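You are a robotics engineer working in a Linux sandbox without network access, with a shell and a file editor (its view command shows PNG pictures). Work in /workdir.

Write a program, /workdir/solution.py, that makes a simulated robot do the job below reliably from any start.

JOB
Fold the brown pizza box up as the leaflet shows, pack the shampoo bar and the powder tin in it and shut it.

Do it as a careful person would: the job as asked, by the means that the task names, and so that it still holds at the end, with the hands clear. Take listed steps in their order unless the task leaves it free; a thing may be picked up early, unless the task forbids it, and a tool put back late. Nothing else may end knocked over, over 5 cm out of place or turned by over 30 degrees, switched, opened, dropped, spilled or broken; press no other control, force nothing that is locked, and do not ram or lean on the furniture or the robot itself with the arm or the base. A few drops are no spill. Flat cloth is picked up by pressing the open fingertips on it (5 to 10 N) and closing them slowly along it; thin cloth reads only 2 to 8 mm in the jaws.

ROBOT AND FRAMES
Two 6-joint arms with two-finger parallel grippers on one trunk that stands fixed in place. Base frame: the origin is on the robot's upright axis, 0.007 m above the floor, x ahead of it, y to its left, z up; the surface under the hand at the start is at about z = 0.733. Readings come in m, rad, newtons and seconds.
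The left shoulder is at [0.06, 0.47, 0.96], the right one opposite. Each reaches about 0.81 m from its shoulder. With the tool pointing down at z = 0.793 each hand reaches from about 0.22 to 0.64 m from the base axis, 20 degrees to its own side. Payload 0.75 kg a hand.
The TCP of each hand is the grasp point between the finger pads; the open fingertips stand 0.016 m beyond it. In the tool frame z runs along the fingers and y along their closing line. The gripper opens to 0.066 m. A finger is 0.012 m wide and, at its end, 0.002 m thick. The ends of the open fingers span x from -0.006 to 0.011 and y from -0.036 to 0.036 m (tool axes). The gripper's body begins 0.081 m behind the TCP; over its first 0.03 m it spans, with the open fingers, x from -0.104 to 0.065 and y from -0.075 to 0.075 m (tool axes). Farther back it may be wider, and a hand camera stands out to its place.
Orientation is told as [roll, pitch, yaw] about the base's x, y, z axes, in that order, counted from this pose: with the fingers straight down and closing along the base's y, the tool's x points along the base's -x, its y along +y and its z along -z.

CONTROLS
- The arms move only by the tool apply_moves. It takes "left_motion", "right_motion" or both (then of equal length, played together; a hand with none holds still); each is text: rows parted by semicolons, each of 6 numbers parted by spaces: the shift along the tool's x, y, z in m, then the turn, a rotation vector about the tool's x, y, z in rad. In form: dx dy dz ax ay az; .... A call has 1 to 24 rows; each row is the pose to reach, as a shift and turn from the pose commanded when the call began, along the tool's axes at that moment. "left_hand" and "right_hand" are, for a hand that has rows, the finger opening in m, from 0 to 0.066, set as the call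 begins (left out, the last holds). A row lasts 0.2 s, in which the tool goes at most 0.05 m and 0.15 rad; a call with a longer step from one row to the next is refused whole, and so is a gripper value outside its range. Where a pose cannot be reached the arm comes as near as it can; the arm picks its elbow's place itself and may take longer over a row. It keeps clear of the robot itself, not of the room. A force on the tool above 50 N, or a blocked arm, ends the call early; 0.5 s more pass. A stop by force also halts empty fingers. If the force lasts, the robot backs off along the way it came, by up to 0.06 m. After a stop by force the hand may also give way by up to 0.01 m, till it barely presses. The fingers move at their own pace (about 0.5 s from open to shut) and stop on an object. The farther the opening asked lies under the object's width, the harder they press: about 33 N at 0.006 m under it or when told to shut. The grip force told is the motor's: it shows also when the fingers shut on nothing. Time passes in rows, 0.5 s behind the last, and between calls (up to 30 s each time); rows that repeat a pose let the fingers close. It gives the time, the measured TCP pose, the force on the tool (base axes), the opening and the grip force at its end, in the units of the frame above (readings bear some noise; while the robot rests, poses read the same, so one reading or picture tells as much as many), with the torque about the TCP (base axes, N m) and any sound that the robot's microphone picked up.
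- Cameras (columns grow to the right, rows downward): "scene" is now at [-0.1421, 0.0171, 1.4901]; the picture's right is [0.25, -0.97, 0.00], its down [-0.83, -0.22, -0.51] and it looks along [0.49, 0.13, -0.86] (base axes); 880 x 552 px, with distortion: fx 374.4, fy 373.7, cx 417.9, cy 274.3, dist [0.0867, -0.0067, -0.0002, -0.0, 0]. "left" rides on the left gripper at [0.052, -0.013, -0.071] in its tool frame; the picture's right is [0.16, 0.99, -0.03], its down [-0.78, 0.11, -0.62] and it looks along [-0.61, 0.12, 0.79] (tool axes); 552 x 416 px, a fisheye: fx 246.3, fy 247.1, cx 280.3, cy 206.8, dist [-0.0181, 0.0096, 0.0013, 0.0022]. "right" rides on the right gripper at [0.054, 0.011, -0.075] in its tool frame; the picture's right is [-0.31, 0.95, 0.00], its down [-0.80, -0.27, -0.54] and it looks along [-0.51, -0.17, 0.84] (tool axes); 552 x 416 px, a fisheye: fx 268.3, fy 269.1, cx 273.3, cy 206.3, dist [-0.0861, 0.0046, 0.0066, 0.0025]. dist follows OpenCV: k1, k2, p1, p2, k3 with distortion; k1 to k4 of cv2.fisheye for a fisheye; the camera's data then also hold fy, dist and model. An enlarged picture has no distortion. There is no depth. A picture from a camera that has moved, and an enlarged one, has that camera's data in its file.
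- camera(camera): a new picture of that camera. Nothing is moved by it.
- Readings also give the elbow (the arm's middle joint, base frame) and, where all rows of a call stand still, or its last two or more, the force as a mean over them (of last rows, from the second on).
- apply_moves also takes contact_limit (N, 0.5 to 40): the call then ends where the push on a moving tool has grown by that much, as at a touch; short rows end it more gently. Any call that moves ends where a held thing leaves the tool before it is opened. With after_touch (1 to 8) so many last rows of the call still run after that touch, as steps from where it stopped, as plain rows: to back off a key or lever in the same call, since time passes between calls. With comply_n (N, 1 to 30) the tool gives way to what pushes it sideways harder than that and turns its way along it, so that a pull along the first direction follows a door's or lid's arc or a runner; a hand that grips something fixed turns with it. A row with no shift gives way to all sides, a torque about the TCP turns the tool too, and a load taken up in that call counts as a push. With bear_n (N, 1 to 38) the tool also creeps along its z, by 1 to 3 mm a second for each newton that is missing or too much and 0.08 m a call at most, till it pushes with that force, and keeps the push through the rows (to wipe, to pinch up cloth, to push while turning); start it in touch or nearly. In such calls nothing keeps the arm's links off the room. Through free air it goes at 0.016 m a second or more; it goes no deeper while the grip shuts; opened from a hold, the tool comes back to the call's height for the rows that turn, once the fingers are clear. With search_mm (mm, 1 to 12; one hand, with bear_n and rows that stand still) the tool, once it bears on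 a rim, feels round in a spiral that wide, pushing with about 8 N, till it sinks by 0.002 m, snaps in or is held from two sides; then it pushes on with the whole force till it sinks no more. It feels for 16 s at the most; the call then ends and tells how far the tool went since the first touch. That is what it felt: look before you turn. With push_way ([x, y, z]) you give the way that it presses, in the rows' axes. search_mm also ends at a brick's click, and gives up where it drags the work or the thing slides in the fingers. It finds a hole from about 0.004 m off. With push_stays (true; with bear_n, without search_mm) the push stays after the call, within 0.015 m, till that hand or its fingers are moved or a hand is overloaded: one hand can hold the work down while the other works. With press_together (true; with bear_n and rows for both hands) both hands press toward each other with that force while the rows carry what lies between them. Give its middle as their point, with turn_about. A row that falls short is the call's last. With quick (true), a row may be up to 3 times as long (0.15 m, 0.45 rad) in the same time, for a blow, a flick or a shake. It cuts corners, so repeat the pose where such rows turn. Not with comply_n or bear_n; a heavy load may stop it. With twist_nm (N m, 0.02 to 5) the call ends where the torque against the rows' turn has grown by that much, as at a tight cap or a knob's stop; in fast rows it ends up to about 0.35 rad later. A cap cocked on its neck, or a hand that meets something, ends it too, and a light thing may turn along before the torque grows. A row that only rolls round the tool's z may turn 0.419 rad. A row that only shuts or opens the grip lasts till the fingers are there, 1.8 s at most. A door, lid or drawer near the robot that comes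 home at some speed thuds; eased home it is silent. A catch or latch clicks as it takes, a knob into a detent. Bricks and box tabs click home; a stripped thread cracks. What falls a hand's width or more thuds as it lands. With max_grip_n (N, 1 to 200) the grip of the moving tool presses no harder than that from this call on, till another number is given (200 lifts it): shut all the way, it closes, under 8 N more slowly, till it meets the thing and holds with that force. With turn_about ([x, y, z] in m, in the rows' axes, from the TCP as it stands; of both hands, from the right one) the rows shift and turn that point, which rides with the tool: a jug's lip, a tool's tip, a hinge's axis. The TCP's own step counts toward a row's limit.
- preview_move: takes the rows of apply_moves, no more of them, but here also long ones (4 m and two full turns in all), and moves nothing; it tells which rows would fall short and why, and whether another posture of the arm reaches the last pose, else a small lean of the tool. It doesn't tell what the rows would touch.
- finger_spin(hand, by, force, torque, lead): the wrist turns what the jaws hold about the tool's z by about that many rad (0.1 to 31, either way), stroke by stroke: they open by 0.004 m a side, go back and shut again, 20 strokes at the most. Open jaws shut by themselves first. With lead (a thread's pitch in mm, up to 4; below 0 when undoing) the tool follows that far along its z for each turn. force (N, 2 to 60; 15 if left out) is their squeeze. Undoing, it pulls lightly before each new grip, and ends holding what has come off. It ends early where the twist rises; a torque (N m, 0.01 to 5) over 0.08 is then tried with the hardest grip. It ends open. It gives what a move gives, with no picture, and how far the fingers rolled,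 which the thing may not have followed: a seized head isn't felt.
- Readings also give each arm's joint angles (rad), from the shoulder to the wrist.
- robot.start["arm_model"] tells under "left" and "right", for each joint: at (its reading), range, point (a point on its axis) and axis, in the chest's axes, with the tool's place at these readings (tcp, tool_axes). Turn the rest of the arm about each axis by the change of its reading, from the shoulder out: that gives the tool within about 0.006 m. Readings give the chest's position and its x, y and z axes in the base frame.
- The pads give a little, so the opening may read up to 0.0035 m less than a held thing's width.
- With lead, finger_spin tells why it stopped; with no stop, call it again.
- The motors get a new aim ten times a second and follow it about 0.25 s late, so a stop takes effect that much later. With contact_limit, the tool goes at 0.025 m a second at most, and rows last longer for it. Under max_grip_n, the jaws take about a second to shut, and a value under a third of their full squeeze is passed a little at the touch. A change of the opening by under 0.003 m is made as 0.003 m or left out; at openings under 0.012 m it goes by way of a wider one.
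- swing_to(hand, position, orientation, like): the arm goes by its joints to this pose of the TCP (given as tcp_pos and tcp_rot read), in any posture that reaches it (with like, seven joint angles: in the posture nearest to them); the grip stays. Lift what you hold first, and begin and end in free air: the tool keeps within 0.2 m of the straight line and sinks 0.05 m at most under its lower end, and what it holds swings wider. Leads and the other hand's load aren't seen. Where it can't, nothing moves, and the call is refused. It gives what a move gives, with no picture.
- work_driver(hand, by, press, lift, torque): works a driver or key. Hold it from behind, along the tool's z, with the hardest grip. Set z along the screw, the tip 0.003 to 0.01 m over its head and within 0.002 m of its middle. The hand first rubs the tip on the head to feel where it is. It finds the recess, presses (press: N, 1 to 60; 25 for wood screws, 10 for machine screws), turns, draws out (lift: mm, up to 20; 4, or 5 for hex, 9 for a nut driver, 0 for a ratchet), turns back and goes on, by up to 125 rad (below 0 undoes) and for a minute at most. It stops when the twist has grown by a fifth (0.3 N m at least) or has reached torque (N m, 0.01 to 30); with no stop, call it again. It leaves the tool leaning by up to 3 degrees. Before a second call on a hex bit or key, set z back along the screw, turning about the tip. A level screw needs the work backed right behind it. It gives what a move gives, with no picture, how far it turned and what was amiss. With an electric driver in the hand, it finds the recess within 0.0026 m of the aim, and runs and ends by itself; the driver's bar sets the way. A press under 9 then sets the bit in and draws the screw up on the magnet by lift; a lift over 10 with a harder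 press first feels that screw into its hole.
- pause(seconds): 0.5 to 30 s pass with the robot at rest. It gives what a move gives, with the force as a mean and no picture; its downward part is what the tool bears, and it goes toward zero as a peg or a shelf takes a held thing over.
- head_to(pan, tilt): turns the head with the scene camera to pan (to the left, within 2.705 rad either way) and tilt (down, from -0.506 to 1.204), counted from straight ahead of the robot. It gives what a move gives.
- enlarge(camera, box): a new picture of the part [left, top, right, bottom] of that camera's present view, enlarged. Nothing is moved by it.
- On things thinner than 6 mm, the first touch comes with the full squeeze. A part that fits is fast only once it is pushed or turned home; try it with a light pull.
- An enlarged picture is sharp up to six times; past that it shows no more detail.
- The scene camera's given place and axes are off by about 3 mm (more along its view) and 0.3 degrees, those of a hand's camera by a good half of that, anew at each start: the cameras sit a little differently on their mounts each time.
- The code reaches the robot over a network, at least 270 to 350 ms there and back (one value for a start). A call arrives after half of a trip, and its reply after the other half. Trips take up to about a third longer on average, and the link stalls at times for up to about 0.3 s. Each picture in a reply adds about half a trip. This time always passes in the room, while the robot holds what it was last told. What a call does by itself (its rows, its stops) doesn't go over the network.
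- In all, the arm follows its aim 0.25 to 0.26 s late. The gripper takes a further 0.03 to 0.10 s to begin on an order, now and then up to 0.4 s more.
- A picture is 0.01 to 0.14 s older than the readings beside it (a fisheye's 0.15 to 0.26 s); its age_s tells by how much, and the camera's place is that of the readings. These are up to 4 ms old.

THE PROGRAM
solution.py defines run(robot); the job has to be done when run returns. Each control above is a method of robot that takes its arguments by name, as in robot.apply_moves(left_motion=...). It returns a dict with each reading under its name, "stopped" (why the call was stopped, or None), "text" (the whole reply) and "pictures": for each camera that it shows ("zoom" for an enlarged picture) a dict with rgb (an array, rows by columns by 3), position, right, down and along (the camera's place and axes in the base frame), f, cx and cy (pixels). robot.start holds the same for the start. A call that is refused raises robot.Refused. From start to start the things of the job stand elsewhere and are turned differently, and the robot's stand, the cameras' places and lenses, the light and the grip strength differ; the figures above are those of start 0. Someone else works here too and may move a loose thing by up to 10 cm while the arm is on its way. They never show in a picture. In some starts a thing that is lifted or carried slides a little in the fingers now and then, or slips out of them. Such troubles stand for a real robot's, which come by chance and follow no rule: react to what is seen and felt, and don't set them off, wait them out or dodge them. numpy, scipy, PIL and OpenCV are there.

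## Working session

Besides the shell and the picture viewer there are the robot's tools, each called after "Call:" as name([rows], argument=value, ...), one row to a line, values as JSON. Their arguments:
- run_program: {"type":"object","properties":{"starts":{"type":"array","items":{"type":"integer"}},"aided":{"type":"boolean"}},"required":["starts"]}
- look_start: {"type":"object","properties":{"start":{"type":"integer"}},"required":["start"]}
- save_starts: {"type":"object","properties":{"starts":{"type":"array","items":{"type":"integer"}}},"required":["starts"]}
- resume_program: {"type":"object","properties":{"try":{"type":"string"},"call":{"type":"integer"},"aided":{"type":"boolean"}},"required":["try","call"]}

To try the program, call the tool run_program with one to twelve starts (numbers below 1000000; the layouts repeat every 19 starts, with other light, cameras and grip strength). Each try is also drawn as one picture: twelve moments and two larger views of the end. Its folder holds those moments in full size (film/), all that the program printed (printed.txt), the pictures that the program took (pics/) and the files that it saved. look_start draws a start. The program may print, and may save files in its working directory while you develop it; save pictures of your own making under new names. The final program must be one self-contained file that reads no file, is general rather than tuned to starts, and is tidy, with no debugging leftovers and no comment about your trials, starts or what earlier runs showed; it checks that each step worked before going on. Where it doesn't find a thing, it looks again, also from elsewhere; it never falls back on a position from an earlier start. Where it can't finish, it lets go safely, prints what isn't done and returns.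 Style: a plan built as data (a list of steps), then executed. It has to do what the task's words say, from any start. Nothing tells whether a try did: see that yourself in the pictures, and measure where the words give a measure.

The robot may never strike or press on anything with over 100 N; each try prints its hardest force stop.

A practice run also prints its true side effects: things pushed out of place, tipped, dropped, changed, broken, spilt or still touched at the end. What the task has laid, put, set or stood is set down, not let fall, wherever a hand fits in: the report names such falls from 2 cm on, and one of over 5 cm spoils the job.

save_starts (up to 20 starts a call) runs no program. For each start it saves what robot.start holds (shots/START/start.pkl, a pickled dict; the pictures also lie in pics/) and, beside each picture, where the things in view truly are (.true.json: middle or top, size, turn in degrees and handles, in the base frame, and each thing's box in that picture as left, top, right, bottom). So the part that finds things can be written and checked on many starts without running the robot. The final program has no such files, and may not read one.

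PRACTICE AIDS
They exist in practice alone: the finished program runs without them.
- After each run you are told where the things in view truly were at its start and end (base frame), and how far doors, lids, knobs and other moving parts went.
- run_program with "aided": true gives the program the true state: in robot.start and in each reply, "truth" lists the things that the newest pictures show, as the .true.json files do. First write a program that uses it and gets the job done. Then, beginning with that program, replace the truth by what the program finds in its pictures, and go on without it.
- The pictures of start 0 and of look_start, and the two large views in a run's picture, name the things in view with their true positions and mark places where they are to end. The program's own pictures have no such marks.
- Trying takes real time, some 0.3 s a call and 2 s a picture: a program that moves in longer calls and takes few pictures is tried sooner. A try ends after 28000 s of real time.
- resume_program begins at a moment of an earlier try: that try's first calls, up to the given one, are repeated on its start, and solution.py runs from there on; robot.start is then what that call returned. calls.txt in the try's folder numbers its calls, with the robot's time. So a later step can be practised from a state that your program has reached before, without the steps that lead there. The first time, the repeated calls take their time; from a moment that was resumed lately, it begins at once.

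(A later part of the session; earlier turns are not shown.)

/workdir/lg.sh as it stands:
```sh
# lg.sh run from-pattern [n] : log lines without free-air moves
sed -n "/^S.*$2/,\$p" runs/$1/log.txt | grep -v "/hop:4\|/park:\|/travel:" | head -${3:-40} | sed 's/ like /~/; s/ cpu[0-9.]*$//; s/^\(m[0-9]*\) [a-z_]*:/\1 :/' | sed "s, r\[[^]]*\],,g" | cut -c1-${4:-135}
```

Call:
run_program(starts=[0,1,3,8,9], aided=true)

```text
start 0: the program ran to its end; ended at 887 s after 400 calls; force stops 0; side effects: none; picture: runs/058_start0/film.png
truly, at the start (base frame, m): brown pizza box middle [0.433, -0.114, 0.735], turned 138.0 degrees; shampoo bar middle [0.553, 0.135, 0.748], turned -179.0 degrees; brown pizza box inside top [0.432, -0.115, 0.736], turned 138.0 degrees; powder tin middle [0.465, 0.15, 0.747], turned 108.0 degrees; brown pizza box back wall middle [0.366, -0.189, 0.735], turned to -0.0 degrees (shut 90.0, open 0.0); brown pizza box lid middle [0.303, -0.261, 0.735], turned to 0.0 degrees (shut 90.0, open 0.0); brown pizza box left back ear middle [0.445, -0.258, 0.735], turned to 0.0 degrees (shut 90.0, open 0.0); brown pizza box right front ear middle [0.422, 0.033, 0.735], turned to -0.0 degrees (shut 90.0, open 0.0); brown pizza box right back ear middle [0.287, -0.119, 0.735], turned to 0.0 degrees (shut 90.0, open 0.0); brown pizza box left lid wing middle [0.372, -0.326, 0.735], turned to 0.0 degrees (shut 90.0, open 0.0); brown pizza box right lid wing middle [0.229, -0.2, 0.735], turned to 0.0 degrees (shut 90.0, open 0.0); brown pizza box right side middle [0.354, -0.043, 0.735], turned to -0.0 degrees (shut 90.0, open 0.0); brown pizza box left side middle [0.512, -0.184, 0.735], turned to -0.0 degrees (shut 90.0,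 open 0.0); brown pizza box lid flap middle [0.242, -0.329, 0.735], turned to 0.0 degrees (shut 90.0, open 0.0); goods tray middle [0.517, 0.164, 0.739], turned 79.0 degrees; brown pizza box front wall middle [0.5, -0.038, 0.735], turned to -0.0 degrees (shut 90.0, open 0.0)
truly, at the end (base frame, m): brown pizza box middle [0.37, -0.034, 0.735], turned -174.0 degrees; shampoo bar middle [0.553, 0.135, 0.748], turned -179.0 degrees; brown pizza box inside top [0.37, -0.036, 0.736], turned -174.0 degrees; powder tin middle [0.465, 0.15, 0.747], turned 108.0 degrees; brown pizza box lid flap middle [0.395, -0.283, 0.855], turned to -2.8 degrees (shut 90.0, open 0.0); brown pizza box right lid wing middle [0.308, -0.208, 0.82], turned to 83.7 degrees (shut 90.0, open 0.0); brown pizza box lid middle [0.387, -0.208, 0.803], turned to -0.6 degrees (shut 90.0, open 0.0); brown pizza box left lid wing middle [0.482, -0.201, 0.805], turned to 0.2 degrees (shut 90.0, open 0.0)
truly, parts that move: brown pizza box back wall turns from 90 (shut) to 0 (open) degrees: -0 at the start, -1 to 86.5 on the way, 35.4 at the end; brown pizza box lid turns from 90 (shut) to 0 (open) degrees: 0 at the start, -0.6 to 8.7 on the way, -0.6 at the end; brown pizza box left back ear turns from 90 (shut) to 0 (open) degrees: 0 at the start, -3.3 to 154.1 on the way, 85.3 at the end; brown pizza box right front ear turns from 90 (shut) to 0 (open) degrees: -0 at the start, -11.4 to 152.1 on the way, 89.6 at the end; brown pizza box right back ear turns from 90 (shut) to 0 (open) degrees: 0 at the start, -11.3 to 154 on the way, 85.3 at the end; brown pizza box left lid wing turns from 90 (shut) to 0 (open) degrees: 0 at the start, 0 to 0.2 on the way, 0.2 at the end; brown pizza box right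 lid wing turns from 90 (shut) to 0 (open) degrees: 0 at the start, 0 to 158.5 on the way, 83.7 at the end; brown pizza box right side turns from 90 (shut) to 0 (open) degrees: -0 at the start, -0 to 140.3 on the way, 89.8 at the end
Trying to crease the near wing: the check did not pass.
Trying to crease the near wing: the wing is not between the fingers.
Trying to crease the near wing: the wing is not between the fingers.
FAILED crease the near wing

start 1: the program ran to its end; ended at 484 s after 242 calls; force stops 3, the hardest at 58 N; side effects: trial box is still touched; trial box right dust is still touched; trial box right side is still touched; picture: runs/058_start1/film.png
truly, at the start (base frame, m): brown pizza box middle [0.339, -0.315, 0.747], turned 152.0 degrees; shampoo bar middle [0.501, -0.033, 0.759], turned 137.0 degrees; brown pizza box inside top [0.338, -0.317, 0.749], turned 152.0 degrees; powder tin middle [0.408, -0.048, 0.759], turned 92.0 degrees; leaflet middle [0.646, -0.35, 0.879], turned -111.0 degrees; brown pizza box left side middle [0.433, -0.364, 0.747], turned to -0.0 degrees (shut 90.0, open 0.0); brown pizza box left back ear middle [0.386, -0.453, 0.747], turned to 0.0 degrees (shut 90.0, open 0.0); brown pizza box left front ear middle [0.48, -0.273, 0.747], turned to -0.0 degrees (shut 90.0, open 0.0); brown pizza box back wall middle [0.292, -0.404, 0.747], turned to -0.0 degrees (shut 90.0, open 0.0); brown pizza box front wall middle [0.386, -0.226, 0.747], turned to -0.0 degrees (shut 90.0, open 0.0); brown pizza box left lid wing middle [0.331, -0.536, 0.747], turned to 0.0 degrees (shut 90.0, open 0.0); brown pizza box wall top middle [0.399, -0.202, 0.747], turned to -0.0 degrees (shut 90.0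, open 0.0); brown pizza box inner wall middle [0.411, -0.178, 0.747], turned to 0.0 degrees (shut 90.0, open 0.0); brown pizza box lid middle [0.248, -0.489, 0.747], turned to 0.0 degrees (shut 90.0, open 0.0); brown pizza box right side middle [0.246, -0.266, 0.747], turned to -0.0 degrees (shut 90.0, open 0.0); brown pizza box right back ear middle [0.199, -0.355, 0.747], turned to 0.0 degrees (shut 90.0, open 0.0)
truly, at the end (base frame, m): brown pizza box middle [0.311, -0.55, 1.058], turned 113.0 degrees; shampoo bar middle [0.501, -0.033, 0.759], turned 137.0 degrees; brown pizza box inside top [0.31, -0.549, 1.059], turned 113.0 degrees; powder tin middle [0.408, -0.048, 0.759], turned 92.0 degrees; brown pizza box right side middle [0.296, -0.497, 1.011], turned to 118.5 degrees (shut 90.0, open 0.0); brown pizza box right back ear middle [0.198, -0.507, 1.029], turned to -1.2 degrees (shut 90.0, open 0.0); brown pizza box right front ear middle [0.396, -0.485, 0.991], turned to -1.2 degrees (shut 90.0, open 0.0); brown pizza box front wall middle [0.41, -0.539, 1.04], turned to 0.7 degrees (shut 90.0, open 0.0); brown pizza box back wall middle [0.213, -0.564, 1.075], turned to -8.1 degrees (shut 90.0, open 0.0); brown pizza box left side middle [0.33, -0.574, 1.143], turned to 76.3 degrees (shut 90.0, open 0.0); brown pizza box wall top middle [0.436, -0.536, 1.035], turned to -0.0 degrees (shut 90.0, open 0.0); brown pizza box inner wall middle [0.463, -0.532, 1.03], turned to 0.1 degrees (shut 90.0, open 0.0); brown pizza box left back ear middle [0.232, -0.585, 1.162], turned to -0.8 degrees (shut 90.0, open 0.0); brown pizza box left front ear middle [0.43, -0.563, 1.125], turned to -0.8 degrees (shut 90.0, open 0.0); brown pizza box lid middle [0.122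, -0.591, 1.082], turned to -5.6 degrees (shut 90.0, open 0.0); brown pizza box right lid wing middle [0.099, -0.545, 1.002], turned to -0.5 degrees (shut 90.0, open 0.0)
truly, parts that move: brown pizza box left side turns from 90 (shut) to 0 (open) degrees: -0 at the start, -0 to 135.9 on the way, 76.3 at the end; brown pizza box left back ear turns from 90 (shut) to 0 (open) degrees: 0 at the start, -4.5 to 0 on the way, -0.8 at the end; brown pizza box left front ear turns from 90 (shut) to 0 (open) degrees: -0 at the start, -4.5 to -0 on the way, -0.8 at the end; brown pizza box back wall turns from 90 (shut) to 0 (open) degrees: -0 at the start, -8.8 to 1.9 on the way, -8.1 at the end; brown pizza box front wall turns from 90 (shut) to 0 (open) degrees: -0 at the start, -0 to 2 on the way, 0.7 at the end; brown pizza box left lid wing turns from 90 (shut) to 0 (open) degrees: 0 at the start, 0 to 0.3 on the way, 0.3 at the end; brown pizza box wall top turns from 90 (shut) to 0 (open) degrees: -0 at the start, -0 to -0 on the way, -0 at the end; brown pizza box inner wall turns from 90 (shut) to 0 (open) degrees: 0 at the start, 0 to 0.1 on the way, 0.1 at the end
Trying to raise the far side: stopped in row 2 (right hand): the force on the tool passed its limit at 58 N (the readings are from after the stop); the commanded pose is now the measured one.
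Trying to raise the near side: stopped in row 21 (right hand): the force on the tool passed its limit at 50 N (the readings are from after the stop); the commanded pose is now the measured one.
Trying to crease the near side: stopped in row 2 (right hand): the force on the tool passed its limit at 58 N (the readings are from after the stop); the commanded pose is now the measured one.
Trying to crease the near side: the box is not to be made out.
Trying to crease the near side: the box is not to be made out.
FAILED crease the near side

start 3: the program ran to its end; ended at 404 s after 200 calls; force stops 0; side effects: none; picture: runs/058_start3/film.png
truly, at the start (base frame, m): brown pizza box middle [0.338, -0.251, 0.735], turned 169.0 degrees; shampoo bar middle [0.469, 0.029, 0.747], turned -21.0 degrees; brown pizza box inside top [0.338, -0.253, 0.736], turned 169.0 degrees; powder tin middle [0.381, -0.008, 0.746], turned -105.0 degrees; leaflet middle [0.622, -0.367, 0.866], turned -82.0 degrees; brown pizza box left side middle [0.442, -0.272, 0.735], turned to -0.0 degrees (shut 90.0, open 0.0); brown pizza box left back ear middle [0.423, -0.37, 0.735], turned to 0.0 degrees (shut 90.0, open 0.0); brown pizza box back wall middle [0.319, -0.35, 0.735], turned to -0.0 degrees (shut 90.0, open 0.0); brown pizza box left front ear middle [0.462, -0.171, 0.735], turned to -0.0 degrees (shut 90.0, open 0.0); brown pizza box left lid wing middle [0.394, -0.465, 0.735], turned to 0.0 degrees (shut 90.0, open 0.0); brown pizza box lid middle [0.301, -0.444, 0.735], turned to 0.0 degrees (shut 90.0, open 0.0); brown pizza box front wall middle [0.358, -0.152, 0.735], turned to -0.0 degrees (shut 90.0, open 0.0); brown pizza box wall top middle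 [0.363, -0.126, 0.735], turned to -0.0 degrees (shut 90.0, open 0.0); brown pizza box inner wall middle [0.368, -0.099, 0.735], turned to 0.0 degrees (shut 90.0, open 0.0); brown pizza box right side middle [0.235, -0.231, 0.735], turned to -0.0 degrees (shut 90.0, open 0.0); brown pizza box right back ear middle [0.216, -0.329, 0.735], turned to 0.0 degrees (shut 90.0, open 0.0)
truly, at the end (base frame, m): brown pizza box middle [0.36, -0.317, 0.735], turned -171.0 degrees; shampoo bar middle [0.469, 0.029, 0.747], turned -21.0 degrees; brown pizza box inside top [0.361, -0.318, 0.736], turned -171.0 degrees; powder tin middle [0.381, -0.008, 0.746], turned -105.0 degrees; brown pizza box right lid wing middle [0.298, -0.528, 0.735], turned to 0.1 degrees (shut 90.0, open 0.0); brown pizza box right back ear middle [0.272, -0.432, 0.735], turned to 0.3 degrees (shut 90.0, open 0.0); brown pizza box lid middle [0.392, -0.51, 0.735], turned to -0.0 degrees (shut 90.0, open 0.0); brown pizza box back wall middle [0.376, -0.416, 0.735], turned to -0.0 degrees (shut 90.0, open 0.0); brown pizza box left back ear middle [0.461, -0.402, 0.758], turned to 0.6 degrees (shut 90.0, open 0.0); brown pizza box lid flap middle [0.406, -0.6, 0.735], turned to 0.0 degrees (shut 90.0, open 0.0); brown pizza box right side middle [0.256, -0.333, 0.735], turned to 0.4 degrees (shut 90.0, open 0.0); brown pizza box left lid wing middle [0.486, -0.498, 0.735], turned to 0.0 degrees (shut 90.0, open 0.0); brown pizza box left side middle [0.445, -0.303, 0.758], turned to 79.5 degrees (shut 90.0, open 0.0); leaflet middle [0.622, -0.367, 0.866], turned -82.0 degrees; brown pizza box right front ear middle [0.24, -0.232, 0.735], turned to 0.6 degrees (shut 90.0, open 0.0); brown pizza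 box front wall middle [0.344, -0.217, 0.735], turned to 0.2 degrees (shut 90.0, open 0.0)
truly, parts that move: brown pizza box left side turns from 90 (shut) to 0 (open) degrees: -0 at the start, -0 to 141.1 on the way, 79.5 at the end; brown pizza box left back ear turns from 90 (shut) to 0 (open) degrees: 0 at the start, -13.2 to 0.7 on the way, 0.6 at the end; brown pizza box back wall turns from 90 (shut) to 0 (open) degrees: -0 at the start, -0.3 to 0.2 on the way, -0 at the end; brown pizza box left front ear turns from 90 (shut) to 0 (open) degrees: -0 at the start, -13.2 to 0.5 on the way, 0.5 at the end; brown pizza box left lid wing turns from 90 (shut) to 0 (open) degrees: 0 at the start, 0 to 0 on the way, 0 at the end; brown pizza box lid turns from 90 (shut) to 0 (open) degrees: 0 at the start, -0.1 to 0.2 on the way, -0 at the end; brown pizza box front wall turns from 90 (shut) to 0 (open) degrees: -0 at the start, -0 to 1 on the way, 0.2 at the end; brown pizza box wall top turns from 90 (shut) to 0 (open) degrees: -0 at the start, -0 to -0 on the way, -0 at the end
Trying to crease the far side: the check did not pass.
Trying to raise the near side: right hand out of reach, approached as far as the arm can: row 1 (row 1: the arm would meet the robot's body; short by 0.011 m and 0.0 rad).
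Trying to raise the near side: right hand out of reach, approached as far as the arm can: row 1 (row 1: the arm would meet the robot's body; short by 0.009 m and 0.017 rad).
Trying to raise the near side: right hand out of reach, approached as far as the arm can: row 1 (row 1: the arm would meet the robot's body; short by 0.007 m and 0.017 rad).
FAILED raise the near side

start 8: the program ran to its end; ended at 715 s after 338 calls; force stops 0; side effects: none; picture: runs/058_start8/film.png
truly, at the start (base frame, m): brown pizza box middle [0.43, -0.122, 0.743], turned -145.0 degrees; shampoo bar middle [0.397, 0.113, 0.755], turned -121.0 degrees; brown pizza box inside top [0.431, -0.124, 0.744], turned -145.0 degrees; powder tin middle [0.334, 0.134, 0.756], turned -135.0 degrees; brown pizza box right side middle [0.343, -0.182, 0.743], turned to 0.0 degrees (shut 90.0, open 0.0); brown pizza box right back ear middle [0.4, -0.264, 0.743], turned to 0.0 degrees (shut 90.0, open 0.0); goods tray middle [0.376, 0.123, 0.747], turned 89.0 degrees; brown pizza box back wall middle [0.487, -0.205, 0.743], turned to -0.0 degrees (shut 90.0, open 0.0); brown pizza box right front ear middle [0.285, -0.098, 0.743], turned to -0.0 degrees (shut 90.0, open 0.0); brown pizza box inner wall middle [0.342, 0.006, 0.743], turned to -0.0 degrees (shut 90.0, open 0.0); brown pizza box front wall middle [0.373, -0.039, 0.743], turned to -0.0 degrees (shut 90.0, open 0.0); brown pizza box wall top middle [0.357, -0.017, 0.743], turned to -0.0 degrees (shut 90.0, open 0.0); brown pizza box right lid wing middle [0.465, -0.34, 0.743], turned to 0.0 degrees (shut 90.0, open 0.0); brown pizza box left front ear middle [0.459, 0.022, 0.743], turned to 0.0 degrees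 (shut 90.0, open 0.0); brown pizza box lid middle [0.541, -0.284, 0.743], turned to 0.0 degrees (shut 90.0, open 0.0); brown pizza box left side middle [0.517, -0.062, 0.743], turned to 0.0 degrees (shut 90.0, open 0.0)
truly, at the end (base frame, m): brown pizza box middle [0.381, -0.171, 0.743], turned -157.0 degrees; shampoo bar middle [0.397, 0.113, 0.755], turned -121.0 degrees; brown pizza box inside top [0.382, -0.173, 0.744], turned -157.0 degrees; powder tin middle [0.334, 0.134, 0.756], turned -135.0 degrees; brown pizza box left front ear middle [0.404, -0.076, 0.772], turned to 79.9 degrees (shut 90.0, open 0.0); brown pizza box right front ear middle [0.285, -0.111, 0.77], turned to 47.2 degrees (shut 90.0, open 0.0); brown pizza box wall top middle [0.331, -0.053, 0.743], turned to -0.1 degrees (shut 90.0, open 0.0); brown pizza box inner wall middle [0.32, -0.029, 0.743], turned to 0.1 degrees (shut 90.0, open 0.0); brown pizza box front wall middle [0.341, -0.079, 0.743], turned to -0.0 degrees (shut 90.0, open 0.0); brown pizza box left side middle [0.461, -0.137, 0.766], turned to 77.5 degrees (shut 90.0, open 0.0); brown pizza box right side middle [0.303, -0.205, 0.767], turned to 80.2 degrees (shut 90.0, open 0.0); goods tray middle [0.376, 0.123, 0.747], turned 89.0 degrees; brown pizza box left back ear middle [0.468, -0.218, 0.772], turned to 80.3 degrees (shut 90.0, open 0.0); brown pizza box back wall middle [0.421, -0.264, 0.743], turned to 0.0 degrees (shut 90.0, open 0.0); brown pizza box right back ear middle [0.343, -0.297, 0.766], turned to 0.2 degrees (shut 90.0, open 0.0); brown pizza box right lid wing middle [0.373, -0.392, 0.743], turned to 0.0 degrees (shut 90.0, open 0.0)
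truly, parts that move: brown pizza box right side turns from 90 (shut) to 0 (open) degrees: 0 at the start, 0 to 138.7 on the way, 80.2 at the end; brown pizza box right back ear turns from 90 (shut) to 0 (open) degrees: 0 at the start, -7.7 to 0.2 on the way, 0.2 at the end; brown pizza box back wall turns from 90 (shut) to 0 (open) degrees: -0 at the start, -0.6 to 0.3 on the way, 0 at the end; brown pizza box right front ear turns from 90 (shut) to 0 (open) degrees: -0 at the start, -7.7 to 47.2 on the way, 47.2 at the end; brown pizza box inner wall turns from 90 (shut) to 0 (open) degrees: -0 at the start, -0 to 1.1 on the way, 0.1 at the end; brown pizza box front wall turns from 90 (shut) to 0 (open) degrees: -0 at the start, -2 to 1.6 on the way, -0 at the end; brown pizza box wall top turns from 90 (shut) to 0 (open) degrees: -0 at the start, -0.1 to 0.4 on the way, -0.1 at the end; brown pizza box right lid wing turns from 90 (shut) to 0 (open) degrees: 0 at the start, 0 to 0 on the way, 0 at the end
Trying to drag it within reach: the check did not pass.
Trying to drag it within reach: the check did not pass.
Trying to fold the near front ear in: the check did not pass.
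Trying to fold the near front ear in: the left hand did not get where it was sent.
The left hand could not draw back: the left hand did not get where it was sent.
Trying to fold the near front ear in: the left hand did not get where it was sent.
The left hand could not draw back: the left hand did not get where it was sent.
FAILED fold the near front ear in
The left hand could not draw back: the left hand did not get where it was sent.

start 9: the program ran to its end; ended at 535 s after 261 calls; force stops 2, the hardest at 55 N; side effects: trial box right dust is still touched; picture: runs/058_start9/film.png
truly, at the start (base frame, m): brown pizza box middle [0.453, -0.006, 0.744], turned -168.0 degrees; shampoo bar middle [0.356, 0.249, 0.757], turned 20.0 degrees; brown pizza box inside top [0.453, -0.007, 0.746], turned -168.0 degrees; powder tin middle [0.446, 0.269, 0.757], turned 40.0 degrees; goods tray middle [0.402, 0.263, 0.749], turned -69.0 degrees; brown pizza box right side middle [0.35, -0.027, 0.744], turned to -0.0 degrees (shut 90.0, open 0.0); brown pizza box right back ear middle [0.37, -0.125, 0.744], turned to 0.0 degrees (shut 90.0, open 0.0); brown pizza box back wall middle [0.473, -0.104, 0.744], turned to -0.0 degrees (shut 90.0, open 0.0); brown pizza box right front ear middle [0.329, 0.073, 0.744], turned to -0.0 degrees (shut 90.0, open 0.0); brown pizza box inner wall middle [0.422, 0.146, 0.744], turned to 0.0 degrees (shut 90.0, open 0.0); brown pizza box right lid wing middle [0.4, -0.22, 0.744], turned to 0.0 degrees (shut 90.0, open 0.0); brown pizza box front wall middle [0.433, 0.093, 0.744], turned to -0.0 degrees (shut 90.0, open 0.0); brown pizza box wall top middle [0.427, 0.12, 0.744], turned to -0.0 degrees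 (shut 90.0, open 0.0); brown pizza box lid middle [0.493, -0.198, 0.744], turned to 0.0 degrees (shut 90.0, open 0.0); brown pizza box left side middle [0.557, 0.016, 0.744], turned to -0.0 degrees (shut 90.0, open 0.0); brown pizza box left back ear middle [0.577, -0.083, 0.744], turned to 0.0 degrees (shut 90.0, open 0.0)
truly, at the end (base frame, m): brown pizza box middle [0.368, -0.524, 0.791], turned 130.0 degrees; shampoo bar middle [0.356, 0.249, 0.757], turned 20.0 degrees; brown pizza box inside top [0.367, -0.525, 0.792], turned 130.0 degrees; powder tin middle [0.446, 0.269, 0.757], turned 40.0 degrees; brown pizza box right side middle [0.331, -0.48, 0.86], turned to 78.8 degrees (shut 90.0, open 0.0); brown pizza box right back ear middle [0.253, -0.543, 0.859], turned to -1.9 degrees (shut 90.0, open 0.0); brown pizza box right front ear middle [0.409, -0.414, 0.86], turned to -1.9 degrees (shut 90.0, open 0.0); brown pizza box right lid wing middle [0.164, -0.59, 0.844], turned to 1.1 degrees (shut 90.0, open 0.0); brown pizza box back wall middle [0.29, -0.588, 0.79], turned to -0.2 degrees (shut 90.0, open 0.0); brown pizza box front wall middle [0.446, -0.46, 0.792], turned to 0.9 degrees (shut 90.0, open 0.0); brown pizza box lid middle [0.216, -0.648, 0.79], turned to 0.0 degrees (shut 90.0, open 0.0); brown pizza box wall top middle [0.467, -0.443, 0.792], turned to 0.4 degrees (shut 90.0, open 0.0); brown pizza box left side middle [0.422, -0.589, 0.76], turned to 74.9 degrees (shut 90.0, open 0.0); brown pizza box inner wall middle [0.488, -0.426, 0.793], turned to 0.6 degrees (shut 90.0, open 0.0); brown pizza box left back ear middle [0.345, -0.653, 0.759], turned to -0.4 degrees (shut 90.0, open 0.0); brown pizza box left front ear middle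 [0.501, -0.524, 0.76], turned to -0.6 degrees (shut 90.0, open 0.0)
truly, parts that move: brown pizza box right side turns from 90 (shut) to 0 (open) degrees: -0 at the start, -0 to 141.4 on the way, 78.8 at the end; brown pizza box right back ear turns from 90 (shut) to 0 (open) degrees: 0 at the start, -15.1 to 0.6 on the way, -1.9 at the end; brown pizza box back wall turns from 90 (shut) to 0 (open) degrees: -0 at the start, -1.2 to 1 on the way, -0.2 at the end; brown pizza box right front ear turns from 90 (shut) to 0 (open) degrees: -0 at the start, -15.1 to 1.3 on the way, -1.9 at the end; brown pizza box inner wall turns from 90 (shut) to 0 (open) degrees: 0 at the start, 0 to 0.7 on the way, 0.6 at the end; brown pizza box right lid wing turns from 90 (shut) to 0 (open) degrees: 0 at the start, 0 to 1.6 on the way, 1.1 at the end; brown pizza box front wall turns from 90 (shut) to 0 (open) degrees: -0 at the start, -0 to 1.1 on the way, 0.9 at the end; brown pizza box wall top turns from 90 (shut) to 0 (open) degrees: -0 at the start, -0 to 0.5 on the way, 0.4 at the end
Trying to drag it within reach: the check did not pass.
Trying to raise the near side: stopped in row 20 (right hand): the force on the tool passed its limit at 50 N (the readings are from after the stop); the commanded pose is now the measured one.
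Trying to crease the near side: stopped in row 1 (right hand): the force on the tool passed its limit at 55 N (the readings are from after the stop); the commanded pose is now the measured one.
Trying to crease the near side: the box is not to be made out.
Trying to crease the near side: the box is not to be made out.
FAILED crease the near side
```

```bash
cd /workdir && sh lg.sh 058_start9 "raise the near" 75 125 | grep -v "/hop:5\|pry:11 \|pry:13 \|pry:24" | sed 's/STOP stopped in/STOP/'
```

```text
S173 t368 raise the near side | [ 390. -190.  745.] -177.0 fs=77 nfe=1
L174 pic50 err[-2.6  4.3  0.2] ~0.98
L177 pic51 err[-2.6  4.3  0.3] ns -0/0~0.97
m180 :6/pry:14 r [-105.4 0.1 2.1] e[0.1 0.1 0.2] w62.3 F[2 1 30]
m181 :6/pry:15 r [-102.1 0.1 2.2] e[-0.1 0.1 0.1] w54.7 F[-4 -3 33]
m182 :6/pry:19 r [-98.3 0.5 18.7] e[-2.2 0.5 -3.3] w55.5 F[1 0 3] ns=14 STOP row 20 (right hand): the force on the
m183 :5 r [-96.4 0.3 20.3] e[1.9 -0.2 -1.4] w52.4 F[6 4 -4]
m184 :6 r [-96 0.1 20.7] e[2.3 -0.4 -1 ] w62.7 F[4 3 -4]
m188 :10/settle:4 r [-108.6 -307.2 273.5] e[-3.5 -0.3 -4.3] w62.7 F[-4 -1 -3]
m189 :10/settle:4 l [-52.3 689.5 267.5] e[-4 -2 -10.3] w66.1 F[-4 1 -3]
L190 pic52 err[-2.6  4.6  0.3] ns 13/14~0.94
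L191 pic53 err[-2.6  4.5  0.3] ~0.94
L194 pic54 err[-2.6  4.6  0.3] ns 13/14~0.92
m197 :6/pry:14 r [-106.1 -1 3.5] e[-1.2 -1 0.5] w60.4 F[0 1 20]
m198 :6/pry:15 r [-102.7 -0.9 3.4] e[-1.4 -0.9 0.4] w52.1 F[-3 -3 19]
m199 :6/pry:19 r [-93.8 -1.1 20.5] e[1.4 -1.1 -0.6] w47.5 F[-12 -13 30] ns=62
m200 :6/pry:23 r [-102 0.8 23.4] e[-0.6 0.8 1.5] w60.4 F[5 3 -4] ns=28 box[389 -189 745 -177]
L202 pic55 err[-1.8  4.1  0.4] ns 28/28~0.92
m205 :6/pry:14 r [-103.6 -1.3 3.2] e[-0.9 -1.3 0.2] w56.2 F[1 1 14]
m206 :6/pry:15 r [-99.8 -1.4 3.4] e[-0.5 -1.4 0.4] w46.0 F[-3 -3 12]
m207 :6/pry:19 r [-94.4 -1.4 17.8] e[-1.3 -1.4 -1.2] w38.4 F[-11 -10 22] ns=75
m208 :6/pry:23 r [-101.1 0.9 22.7] e[-1.5 0.9 2 ] w56.2 F[5 4 -4] ns=36 box[392 -188 745 -178]
L210 pic56 err[-2.6  4.6  1.2] ns 35/36~0.91
m213 :6/pry:14 r [-102.3 -1.4 3.3] e[-1.1 -1.4 0.3] w53.6 F[-2 -1 14]
m214 :6/pry:15 r [-88.8 -0.7 3.3] e[-2.2 -0.7 0.3] w15.2 F[-5 -4 13] ns=68
m215 :6/pry:19 r [-82.9 1.8 7.3] e[-0.9 1.8 -1 ] w10.3 F[-13 -8 19] ns=116 box[393 -185 744 -178]
m216 :10 r [-82 -0 4.9] e[-3 -0 0.9] w2.3 F[5 5 -3] ns=89 box[392 -187 745 -177]
L217 pic57 err[-2.4  4.8  0.4] ns 89/89~0.95
m218 :13/grip_card:2 r [-82.3 -1 5 ] e[-0.8 -1 1 ] w1.9 F[6 3 -3]
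m219 :14 r [-81.7 -0.3 4.9] e[-2.1 -0.3 -0.1] w2.3 F[-9 -6 11] ns=125 box[391 -185 744 -177]
m220 :15 r [-82.6 1.3 7.7] e[-1.1 1.3 2.8] w1.9 F[4 5 -4] ns=84 box[391 -185 746 -178]
m221 :16 r [-90 0.8 10.4] e[-1.5 0.8 2.4] w43.7 F[-4 -4 2] ns=68
m222 :17 r [-89.2 -0.2 81.6] e[-0.7 -0.2 1.6] w43.7 F[0 1 -5]
L223 pic58 err[-2.4  4.3  0.2] ns 69/68~0.97
S223 t473 crease the near side | [ 392. -185.  745.] -177.0 fs=76 ns=68
L226 pic59 err[-2.5  4.3  0.2] ~0.96
m227 :5 r [-84.1 1.5 13.5] e[-2.6 1.5 1.5] w65.7 F[0 1 1]
m228 :6 r [-81.1 -4.2 5.3] e[-4.6 -4.2 0.5] w64.2 F[-11 -9 27] box[392 -185 744 -177]
m229 :13 r [-72.7 -3.3 5.1] e[-4.7 -3.3 0.3] w44.5 F[-10 -9 28] ns=77 box[390 -185 744 -177]
m230 :13 r [-72 -3.7 7.7] e[-6.2 -3.7 0.5] w43.7 F[-14 -11 29] ns=84
m231 :13 r [-67.4 -3.4 8.9] e[-4.2 -3.4 -0.3] w35.7 F[-14 -12 30] ns=99
m232 :13 r [-65.8 -3.6 11.1] e[-5.3 -3.6 0 ] w34.6 F[-18 -15 33] ns=106
m233 :13 r [-61.5 -3.4 11.4] e[-3.9 -3.4 -0.9] w28.1 F[-18 -15 33] ns=123
m234 :13 r [-57.7 -3 11.2] e[-3.1 -3 -1.5] w22.4 F[-15 -14 32] ns=135 nfe=-3 nbe=-3 box[392 -184 744 -177]
m235 :13 r [-55.7 -2.7 10.9] e[-3.9 -2.7 -1 ] w19.8 F[-22 -18 36] ns=141 nfe=-15 nbe=-15
m236 :14 r [-61.6 0 25.2] e[5.2 0 -1.1] w56.6 F[-5 -3 17] ns=90 nfe=-0 nbe=-0 box[398 -180 744 -177] STOP row 1 (r
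m237 :5 r [-56.5 -1.4 16.1] e[5.1 -1.4 -12.1] w23.6 F[8 5 -3] ns=136 nfe=-4 nbe=-4 nwi=2 box[393 -182 753 -177]
m238 :6 r [-56.3 -1.2 18.8] e[5.3 -1.3 -9.5] w39.5 F[7 5 -2] ns=113 nfe=-2 nbe=-2 box[398 -182 744 -178]
m242 :10/settle:4 r [-113.1 -309.7 281.2] e[-6 2.1 3.4] w39.5 F[-5 0 -4] box[368 -523 791 129]
m243 :10/settle:4 l [-53.4 687.5 276 ] e[-1.7 0.9 -1.8] w66.1 F[-4 0 -3]
m250 :10/settle:4 r [-76.3 -95.3 277.4] e[0 0.2 -0.4] w39.5 F[-5 -1 -2]
m251 :10/settle:4 l [650.8 591 277.1] e[0.8 -0.9 -0.7] w66.1 F[-5 0 -3]
m258 :10/settle:4 r [-77.5 -96.2 279.1] e[0.1 -0.1 1.3] w39.5 F[-4 -1 -4]
m259 :10/settle:4 l [647.9 591.7 278.5] e[-0.3 -0.1 0.7] w66.1 F[-5 0 -3]
m260 :25/_run_code:23 r [-78.5 -95.7 277 ] e[-0.8 0.4 -0.8] w39.5 F[-4 1 -3]
m261 :25/_run_code:23 l [646.8 593.2 278.2] e[-1.3 1.4 0.4] w66.1 F[-4 1 -3]
S261 t535 end | [ 368. -524.  791.] 130.0 fs=75 ns=79 nfe=-2 nbe=-2 nwi=1 cpu 43
```

```bash
cd /workdir && python - <<'E'
import cv2,numpy as np
a=[cv2.imread(f'runs/058_start{s}/film.png')[600:] for s in (9,1)]
cv2.imwrite('v/a.jpg',np.vstack(a))
E
```

```text
(no output)
```

View /workdir/v/a.jpg

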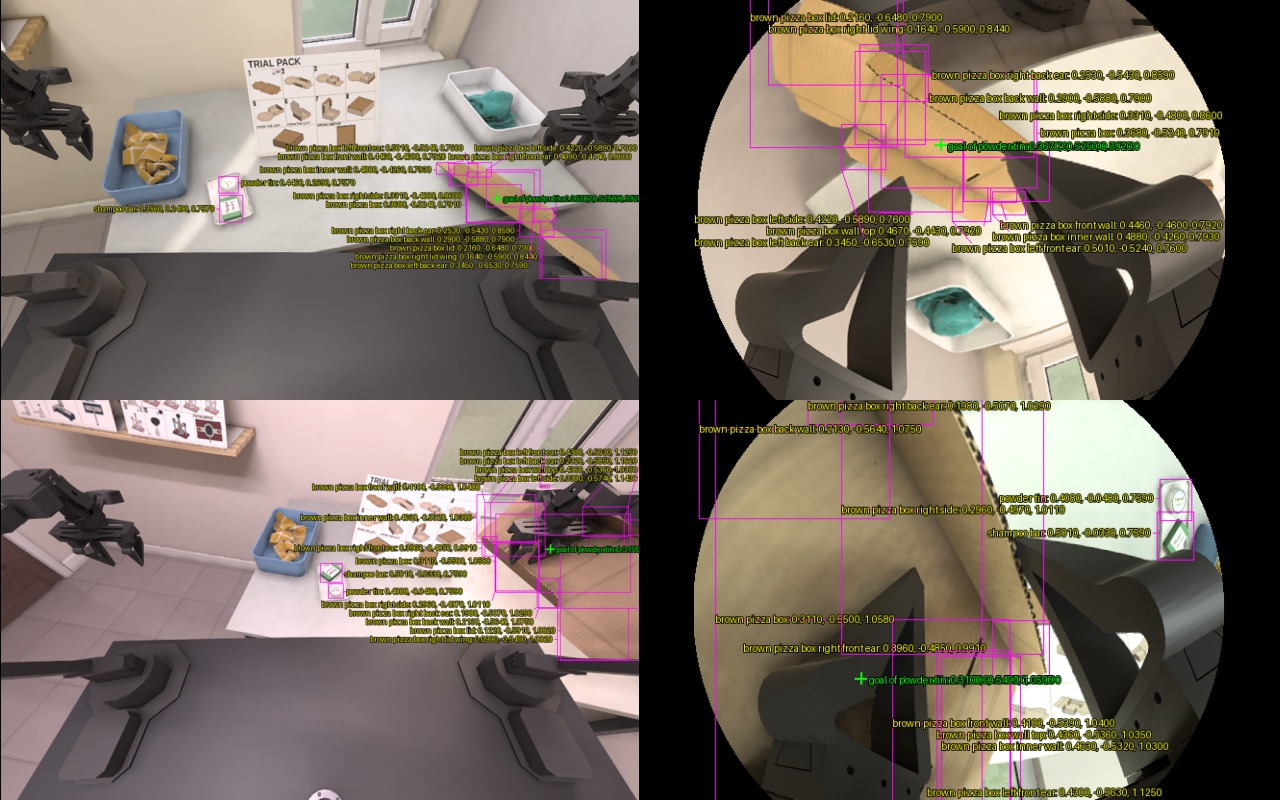

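```bash
cd /workdir && sed -n "/^S.*fold the near front/,\$p" runs/058_start8/log.txt | head -34 | sed 's/^\(m[0-9]*\) fold_ear:/\1 :/' | cut -c1-135; sh lg.sh 058_start0 "crease the near wing" 24 125
```

```text
S287 t604 fold the near front ear in | [ 384. -165.  743.] -159.0 fs=78 ns=80 ffe=80 fbe=80
m288 :16/travel:17 r [1.1 -29.1 83.1] e[1.1 0.9 3.1] r[0.1 -0.6 0.2] w30.2 F[6 5 -2]
m289 :17/hold_blank:6 l [-44.5 163 4.2] e[-5 -1.5 1.2] r[-0.1 -0.1 0.1] w56.0 F[0 1 -4]
m290 :17/hold_blank:6 l [-45.2 162.8 80.6] e[-5.7 -1.7 0.6] r[-0.1 0.1 -0.2] w56.0 F[-2 0 -3]
m291 :17/hold_blank:6 l [25.3 165.6 27.8] e[1.3 1.6 -0.2] r[0.4 0 0.1] w56.0 F[-3 5 2]
m292 :17/hold_blank:6 l [20.6 161.5 28.4] e[-3.4 -2.5 0.4] r[-0.2 0.2 -0.2] w56.0 F[-4 5 4]
L293 pic71 err[-1.6  4.1 -0.1]  like 0.86 cpu0.2
m294 :17/hold_blank:6 l [23.3 163.8 3.8] e[-0.7 -0.2 0.8] r[0.1 -0.3 -0.4] w56.0 F[-4 5 5]
m295 :17/hold_blank:6 l [24.3 164 2.2] e[0.3 0 -0.8] r[0.1 -0.9 -0.2] w56.1 F[1 -1 19]
m296 :17/hold_blank:6 l [24.3 164 3 ] e[0.3 0 0 ] r[0.1 -0.9 -0.2] w56.1 F[0 1 20]
m297 :18/travel:17 r [1.7 -31.1 80.2] e[0.7 -1 0.2] r[-0.2 -0.5 0.1] w30.2 F[7 4 -3]
m298 :19/hop:4 r [-41.8 31.2 75.1] e[39.7 -84.1 11.1] r[-0.5 0.1 160 ] w65.9 F[2 3 -1]
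m299 :19/hop:4 r [-71.5 94.2 65.5] e[10 -21.1 1.5] r[-0.3 -0.5 -39.8] w65.9 F[-3 -5 2]
m300 :19/hop:4 r [-80.3 111.8 63.4] e[1.2 -3.5 -0.6] r[-0.5 -0.5 -0.1] w65.9 F[-2 -5 1]
m301 :19/hop:5 r [-81 113.6 62.3] e[0.5 -1.7 -1.7] r[-0.6 -0.4 0.1] w65.9 F[-3 -6 1]
L302 pic72 err[-1.4  3.3 -0.9]  like 0.89 cpu0.1
m303 :22 r [-81.3 114.5 36 ] e[0.2 -0.8 2 ] r[-0 -0.3 0.2] w65.9 F[-1 2 2]
m304 :24 r [-74 114.5 35.8] e[-1.3 0.1 1.8] r[0.3 0.2 0.3] w36.0 F[-4 -5 2] nfe=7
m305 :24 r [-65.9 114.1 36.4] e[-1.5 2.4 2.4] r[0.2 -0.3 0.1] w29.3 F[-5 -6 2] ns=84 nfe=13 box[387 -165 743 -157]
m306 :24 r [-59.2 111.9 37.6] e[-2.4 4.6 3.6] r[0.6 -0.2 0.4] w23.8 F[-5 -3 2] nfe=20 box[391 -165 743 -156]
m307 :24 r [-51.7 106.8 37.4] e[-1.4 5.4 3.4] r[0.7 -0.3 0.5] w18.3 F[-5 -2 3] ns=87 nfe=25 box[399 -164 743 -153]
m308 :24 r [-45.8 101.1 37.9] e[-0.7 6.8 3.9] r[0.9 -0.4 0.5] w11.9 F[-2 2 3] nfe=29 box[411 -162 743 -150]
m309 :25 r [-44.2 100.3 34.9] e[-0.1 7.9 6.9] r[1.2 -0.8 0.4] w12.0 F[-1 3 5] ns=94 nfe=25 box[414 -161 743 -148]
m310 :26/grip_card:2 r [-44 100.3 34.8] e[0 7.9 6.8] r[1.2 -0.7 0.8] w8.7 F[1 6 10] box[416 -161 743 -148]
m311 :27 r [-47.5 44.1 34.4] e[16.2 8.9 6.4] r[0.7 -0.6 22.8] w0.0 F[0 1 0] ns=80 nfe=47 box[381 -171 743 -157] STOP stopped in row 19 
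m312 :27 r [-60.8 34.8 30 ] e[2.9 -0.4 2 ] r[0.4 -0.5 -0.1] w0.0 F[4 5 -4]
m313 :28 r [-39.1 71.9 28.1] e[0.4 0.1 0.1] r[0.1 -0.4 0.1] w0.0 F[-4 -5 1]
m314 :29 r [-38.6 72.8 28.4] e[0.9 0.9 0.4] r[0.2 -0.2 0.3] w30.0 F[-4 -6 2]
m315 :30 r [-37.6 67.4 66.8] e[2.6 1.3 2.8] r[0.5 -0.9 0.2] w30.0 F[2 3 -4]
L316 pic73 err[-0.6  3.9 -0.1] nfe 49/47 like 0.89 cpu0.6
m317 :16/travel:17 r [2.4 -29.3 79.7] e[2.4 0.7 -0.3] r[0.2 -0.7 -0.3] w30.0 F[1 0 -4]
m318 :17/hold_blank:6 l [26.2 147.1 39.7] e[-6.4 -20.4 36.7] r[-4.1 -1.4 -1.3] w56.0 F[-1 1 -4]
m319 let_go:5 r [1.9 -29.1 85.1] e[1.9 0.9 2.1] r[0.3 -0.8 -0.2] w30.0 F[2 1 -4]
m320 let_go:6 r [1 -29.1 85 ] e[1 0.9 2 ] r[0.4 -0.5 0.3] w40.0 F[-1 0 -3]
S342 t746 crease the near wing | [367. -42. 735.] -177.0 fs=90 ns=90 ffe=90 nfe=90 fbe=84 nbe=84 fw=89 roll=90 bw=31 nwi=59 f
m343 :14/behind_lid:8 r [-83.5 -280.2 140.4] e[1.7 -0.6 3.5] w66.1 F[6 -1 -4]
m344 :14/behind_lid:9 r [-86.1 -279.3 136.9] e[-0.9 0.3 -0 ] w66.1 F[-5 1 2]
L345 pic73 err[ 6.   1.2 -0.2] ~0.89
m346 :17 r [-84.9 -189.1 84.7] e[0.3 -0.7 -0.1] w66.1 F[-3 -2 3]
m347 :18 r [-83.5 -177.7 100.8] e[1.7 -2 1.3] w50.0 F[-1 -2 -5] bw=36 lid=1 nwi=59 flap=-3
m348 :19 r [-83.2 -176.1 102.7] e[2 -0.4 3.2] w44.6 F[-2 0 0] bw=39
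m349 :22/sweep:1 r [-86.3 -109.4 138.8] e[-1.1 -2.3 1.2] w42.8 F[-6 -6 4] nbe=88 bw=65 lid=8 nwi=54 box[367 -41 735 -177]
m350 :23/sweep:1 r [-56 -123.1 133.9] e[2.4 -4.1 0.6] w39.4 F[-5 -5 3] bw=63 nwi=158
m351 :24/sweep:1 r [-72.6 -177.5 101.6] e[1.2 -2.7 0.8] w40.3 F[0 -1 4] nbe=85 bw=35 lid=3 nwi=89
m352 :25 r [-72.3 -178.5 100.7] e[1.5 -3.8 -0.1] w66.1 F[1 1 1] lid=-0 nwi=84
m353 :26 r [-72 -275 156] e[1.8 -2.1 1.1] w66.1 F[-1 1 -5]
L354 pic74 err[5.6 0.7 0.3] nwi 60/84~0.89
m355 :14/behind_lid:8 r [-83.5 -270.7 154 ] e[1.7 -1.3 2.9] w66.1 F[5 -1 -2]
m356 :14/behind_lid:9 r [-85 -270.4 150 ] e[0.2 -1 -1 ] w66.1 F[-5 0 2]
L357 pic75 err[5.6 0.7 0.4] ~0.90
m358 :17 r [-85.7 -181.7 94.6] e[-0.5 0.3 2 ] w66.1 F[-3 -2 4]
m359 :18 r [-84.3 -169.7 109.7] e[0.9 -1.3 3.3] w50.0 F[-2 -2 -6] bw=42
m360 :19 r [-83.6 -168.3 111 ] e[1.6 0.1 4.5] w0.0 F[-2 0 -4] bw=48 lid=1
m361 :5 r [-83.9 -167.7 113 ] e[1.3 0.6 3.5] w0.0 F[0 0 -6]
m362 :6 r [-84.5 -167.4 113.1] e[0.7 0.9 3.6] w40.0 F[0 1 -2] box[371 -39 735 -174]
m366 :10/settle:4 r [-100.6 -451.6 286.1] e[-0.2 1 -2.3] w40.0 F[-5 0 -4]
m367 :5 l [-1.7 62.8 55.1] e[-0.8 -1.7 1.1] w65.9 F[0 0 -4]
m368 :6 l [-1.6 62.9 55.2] e[-0.8 -1.6 1.2] w65.9 F[-2 0 -5]
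```

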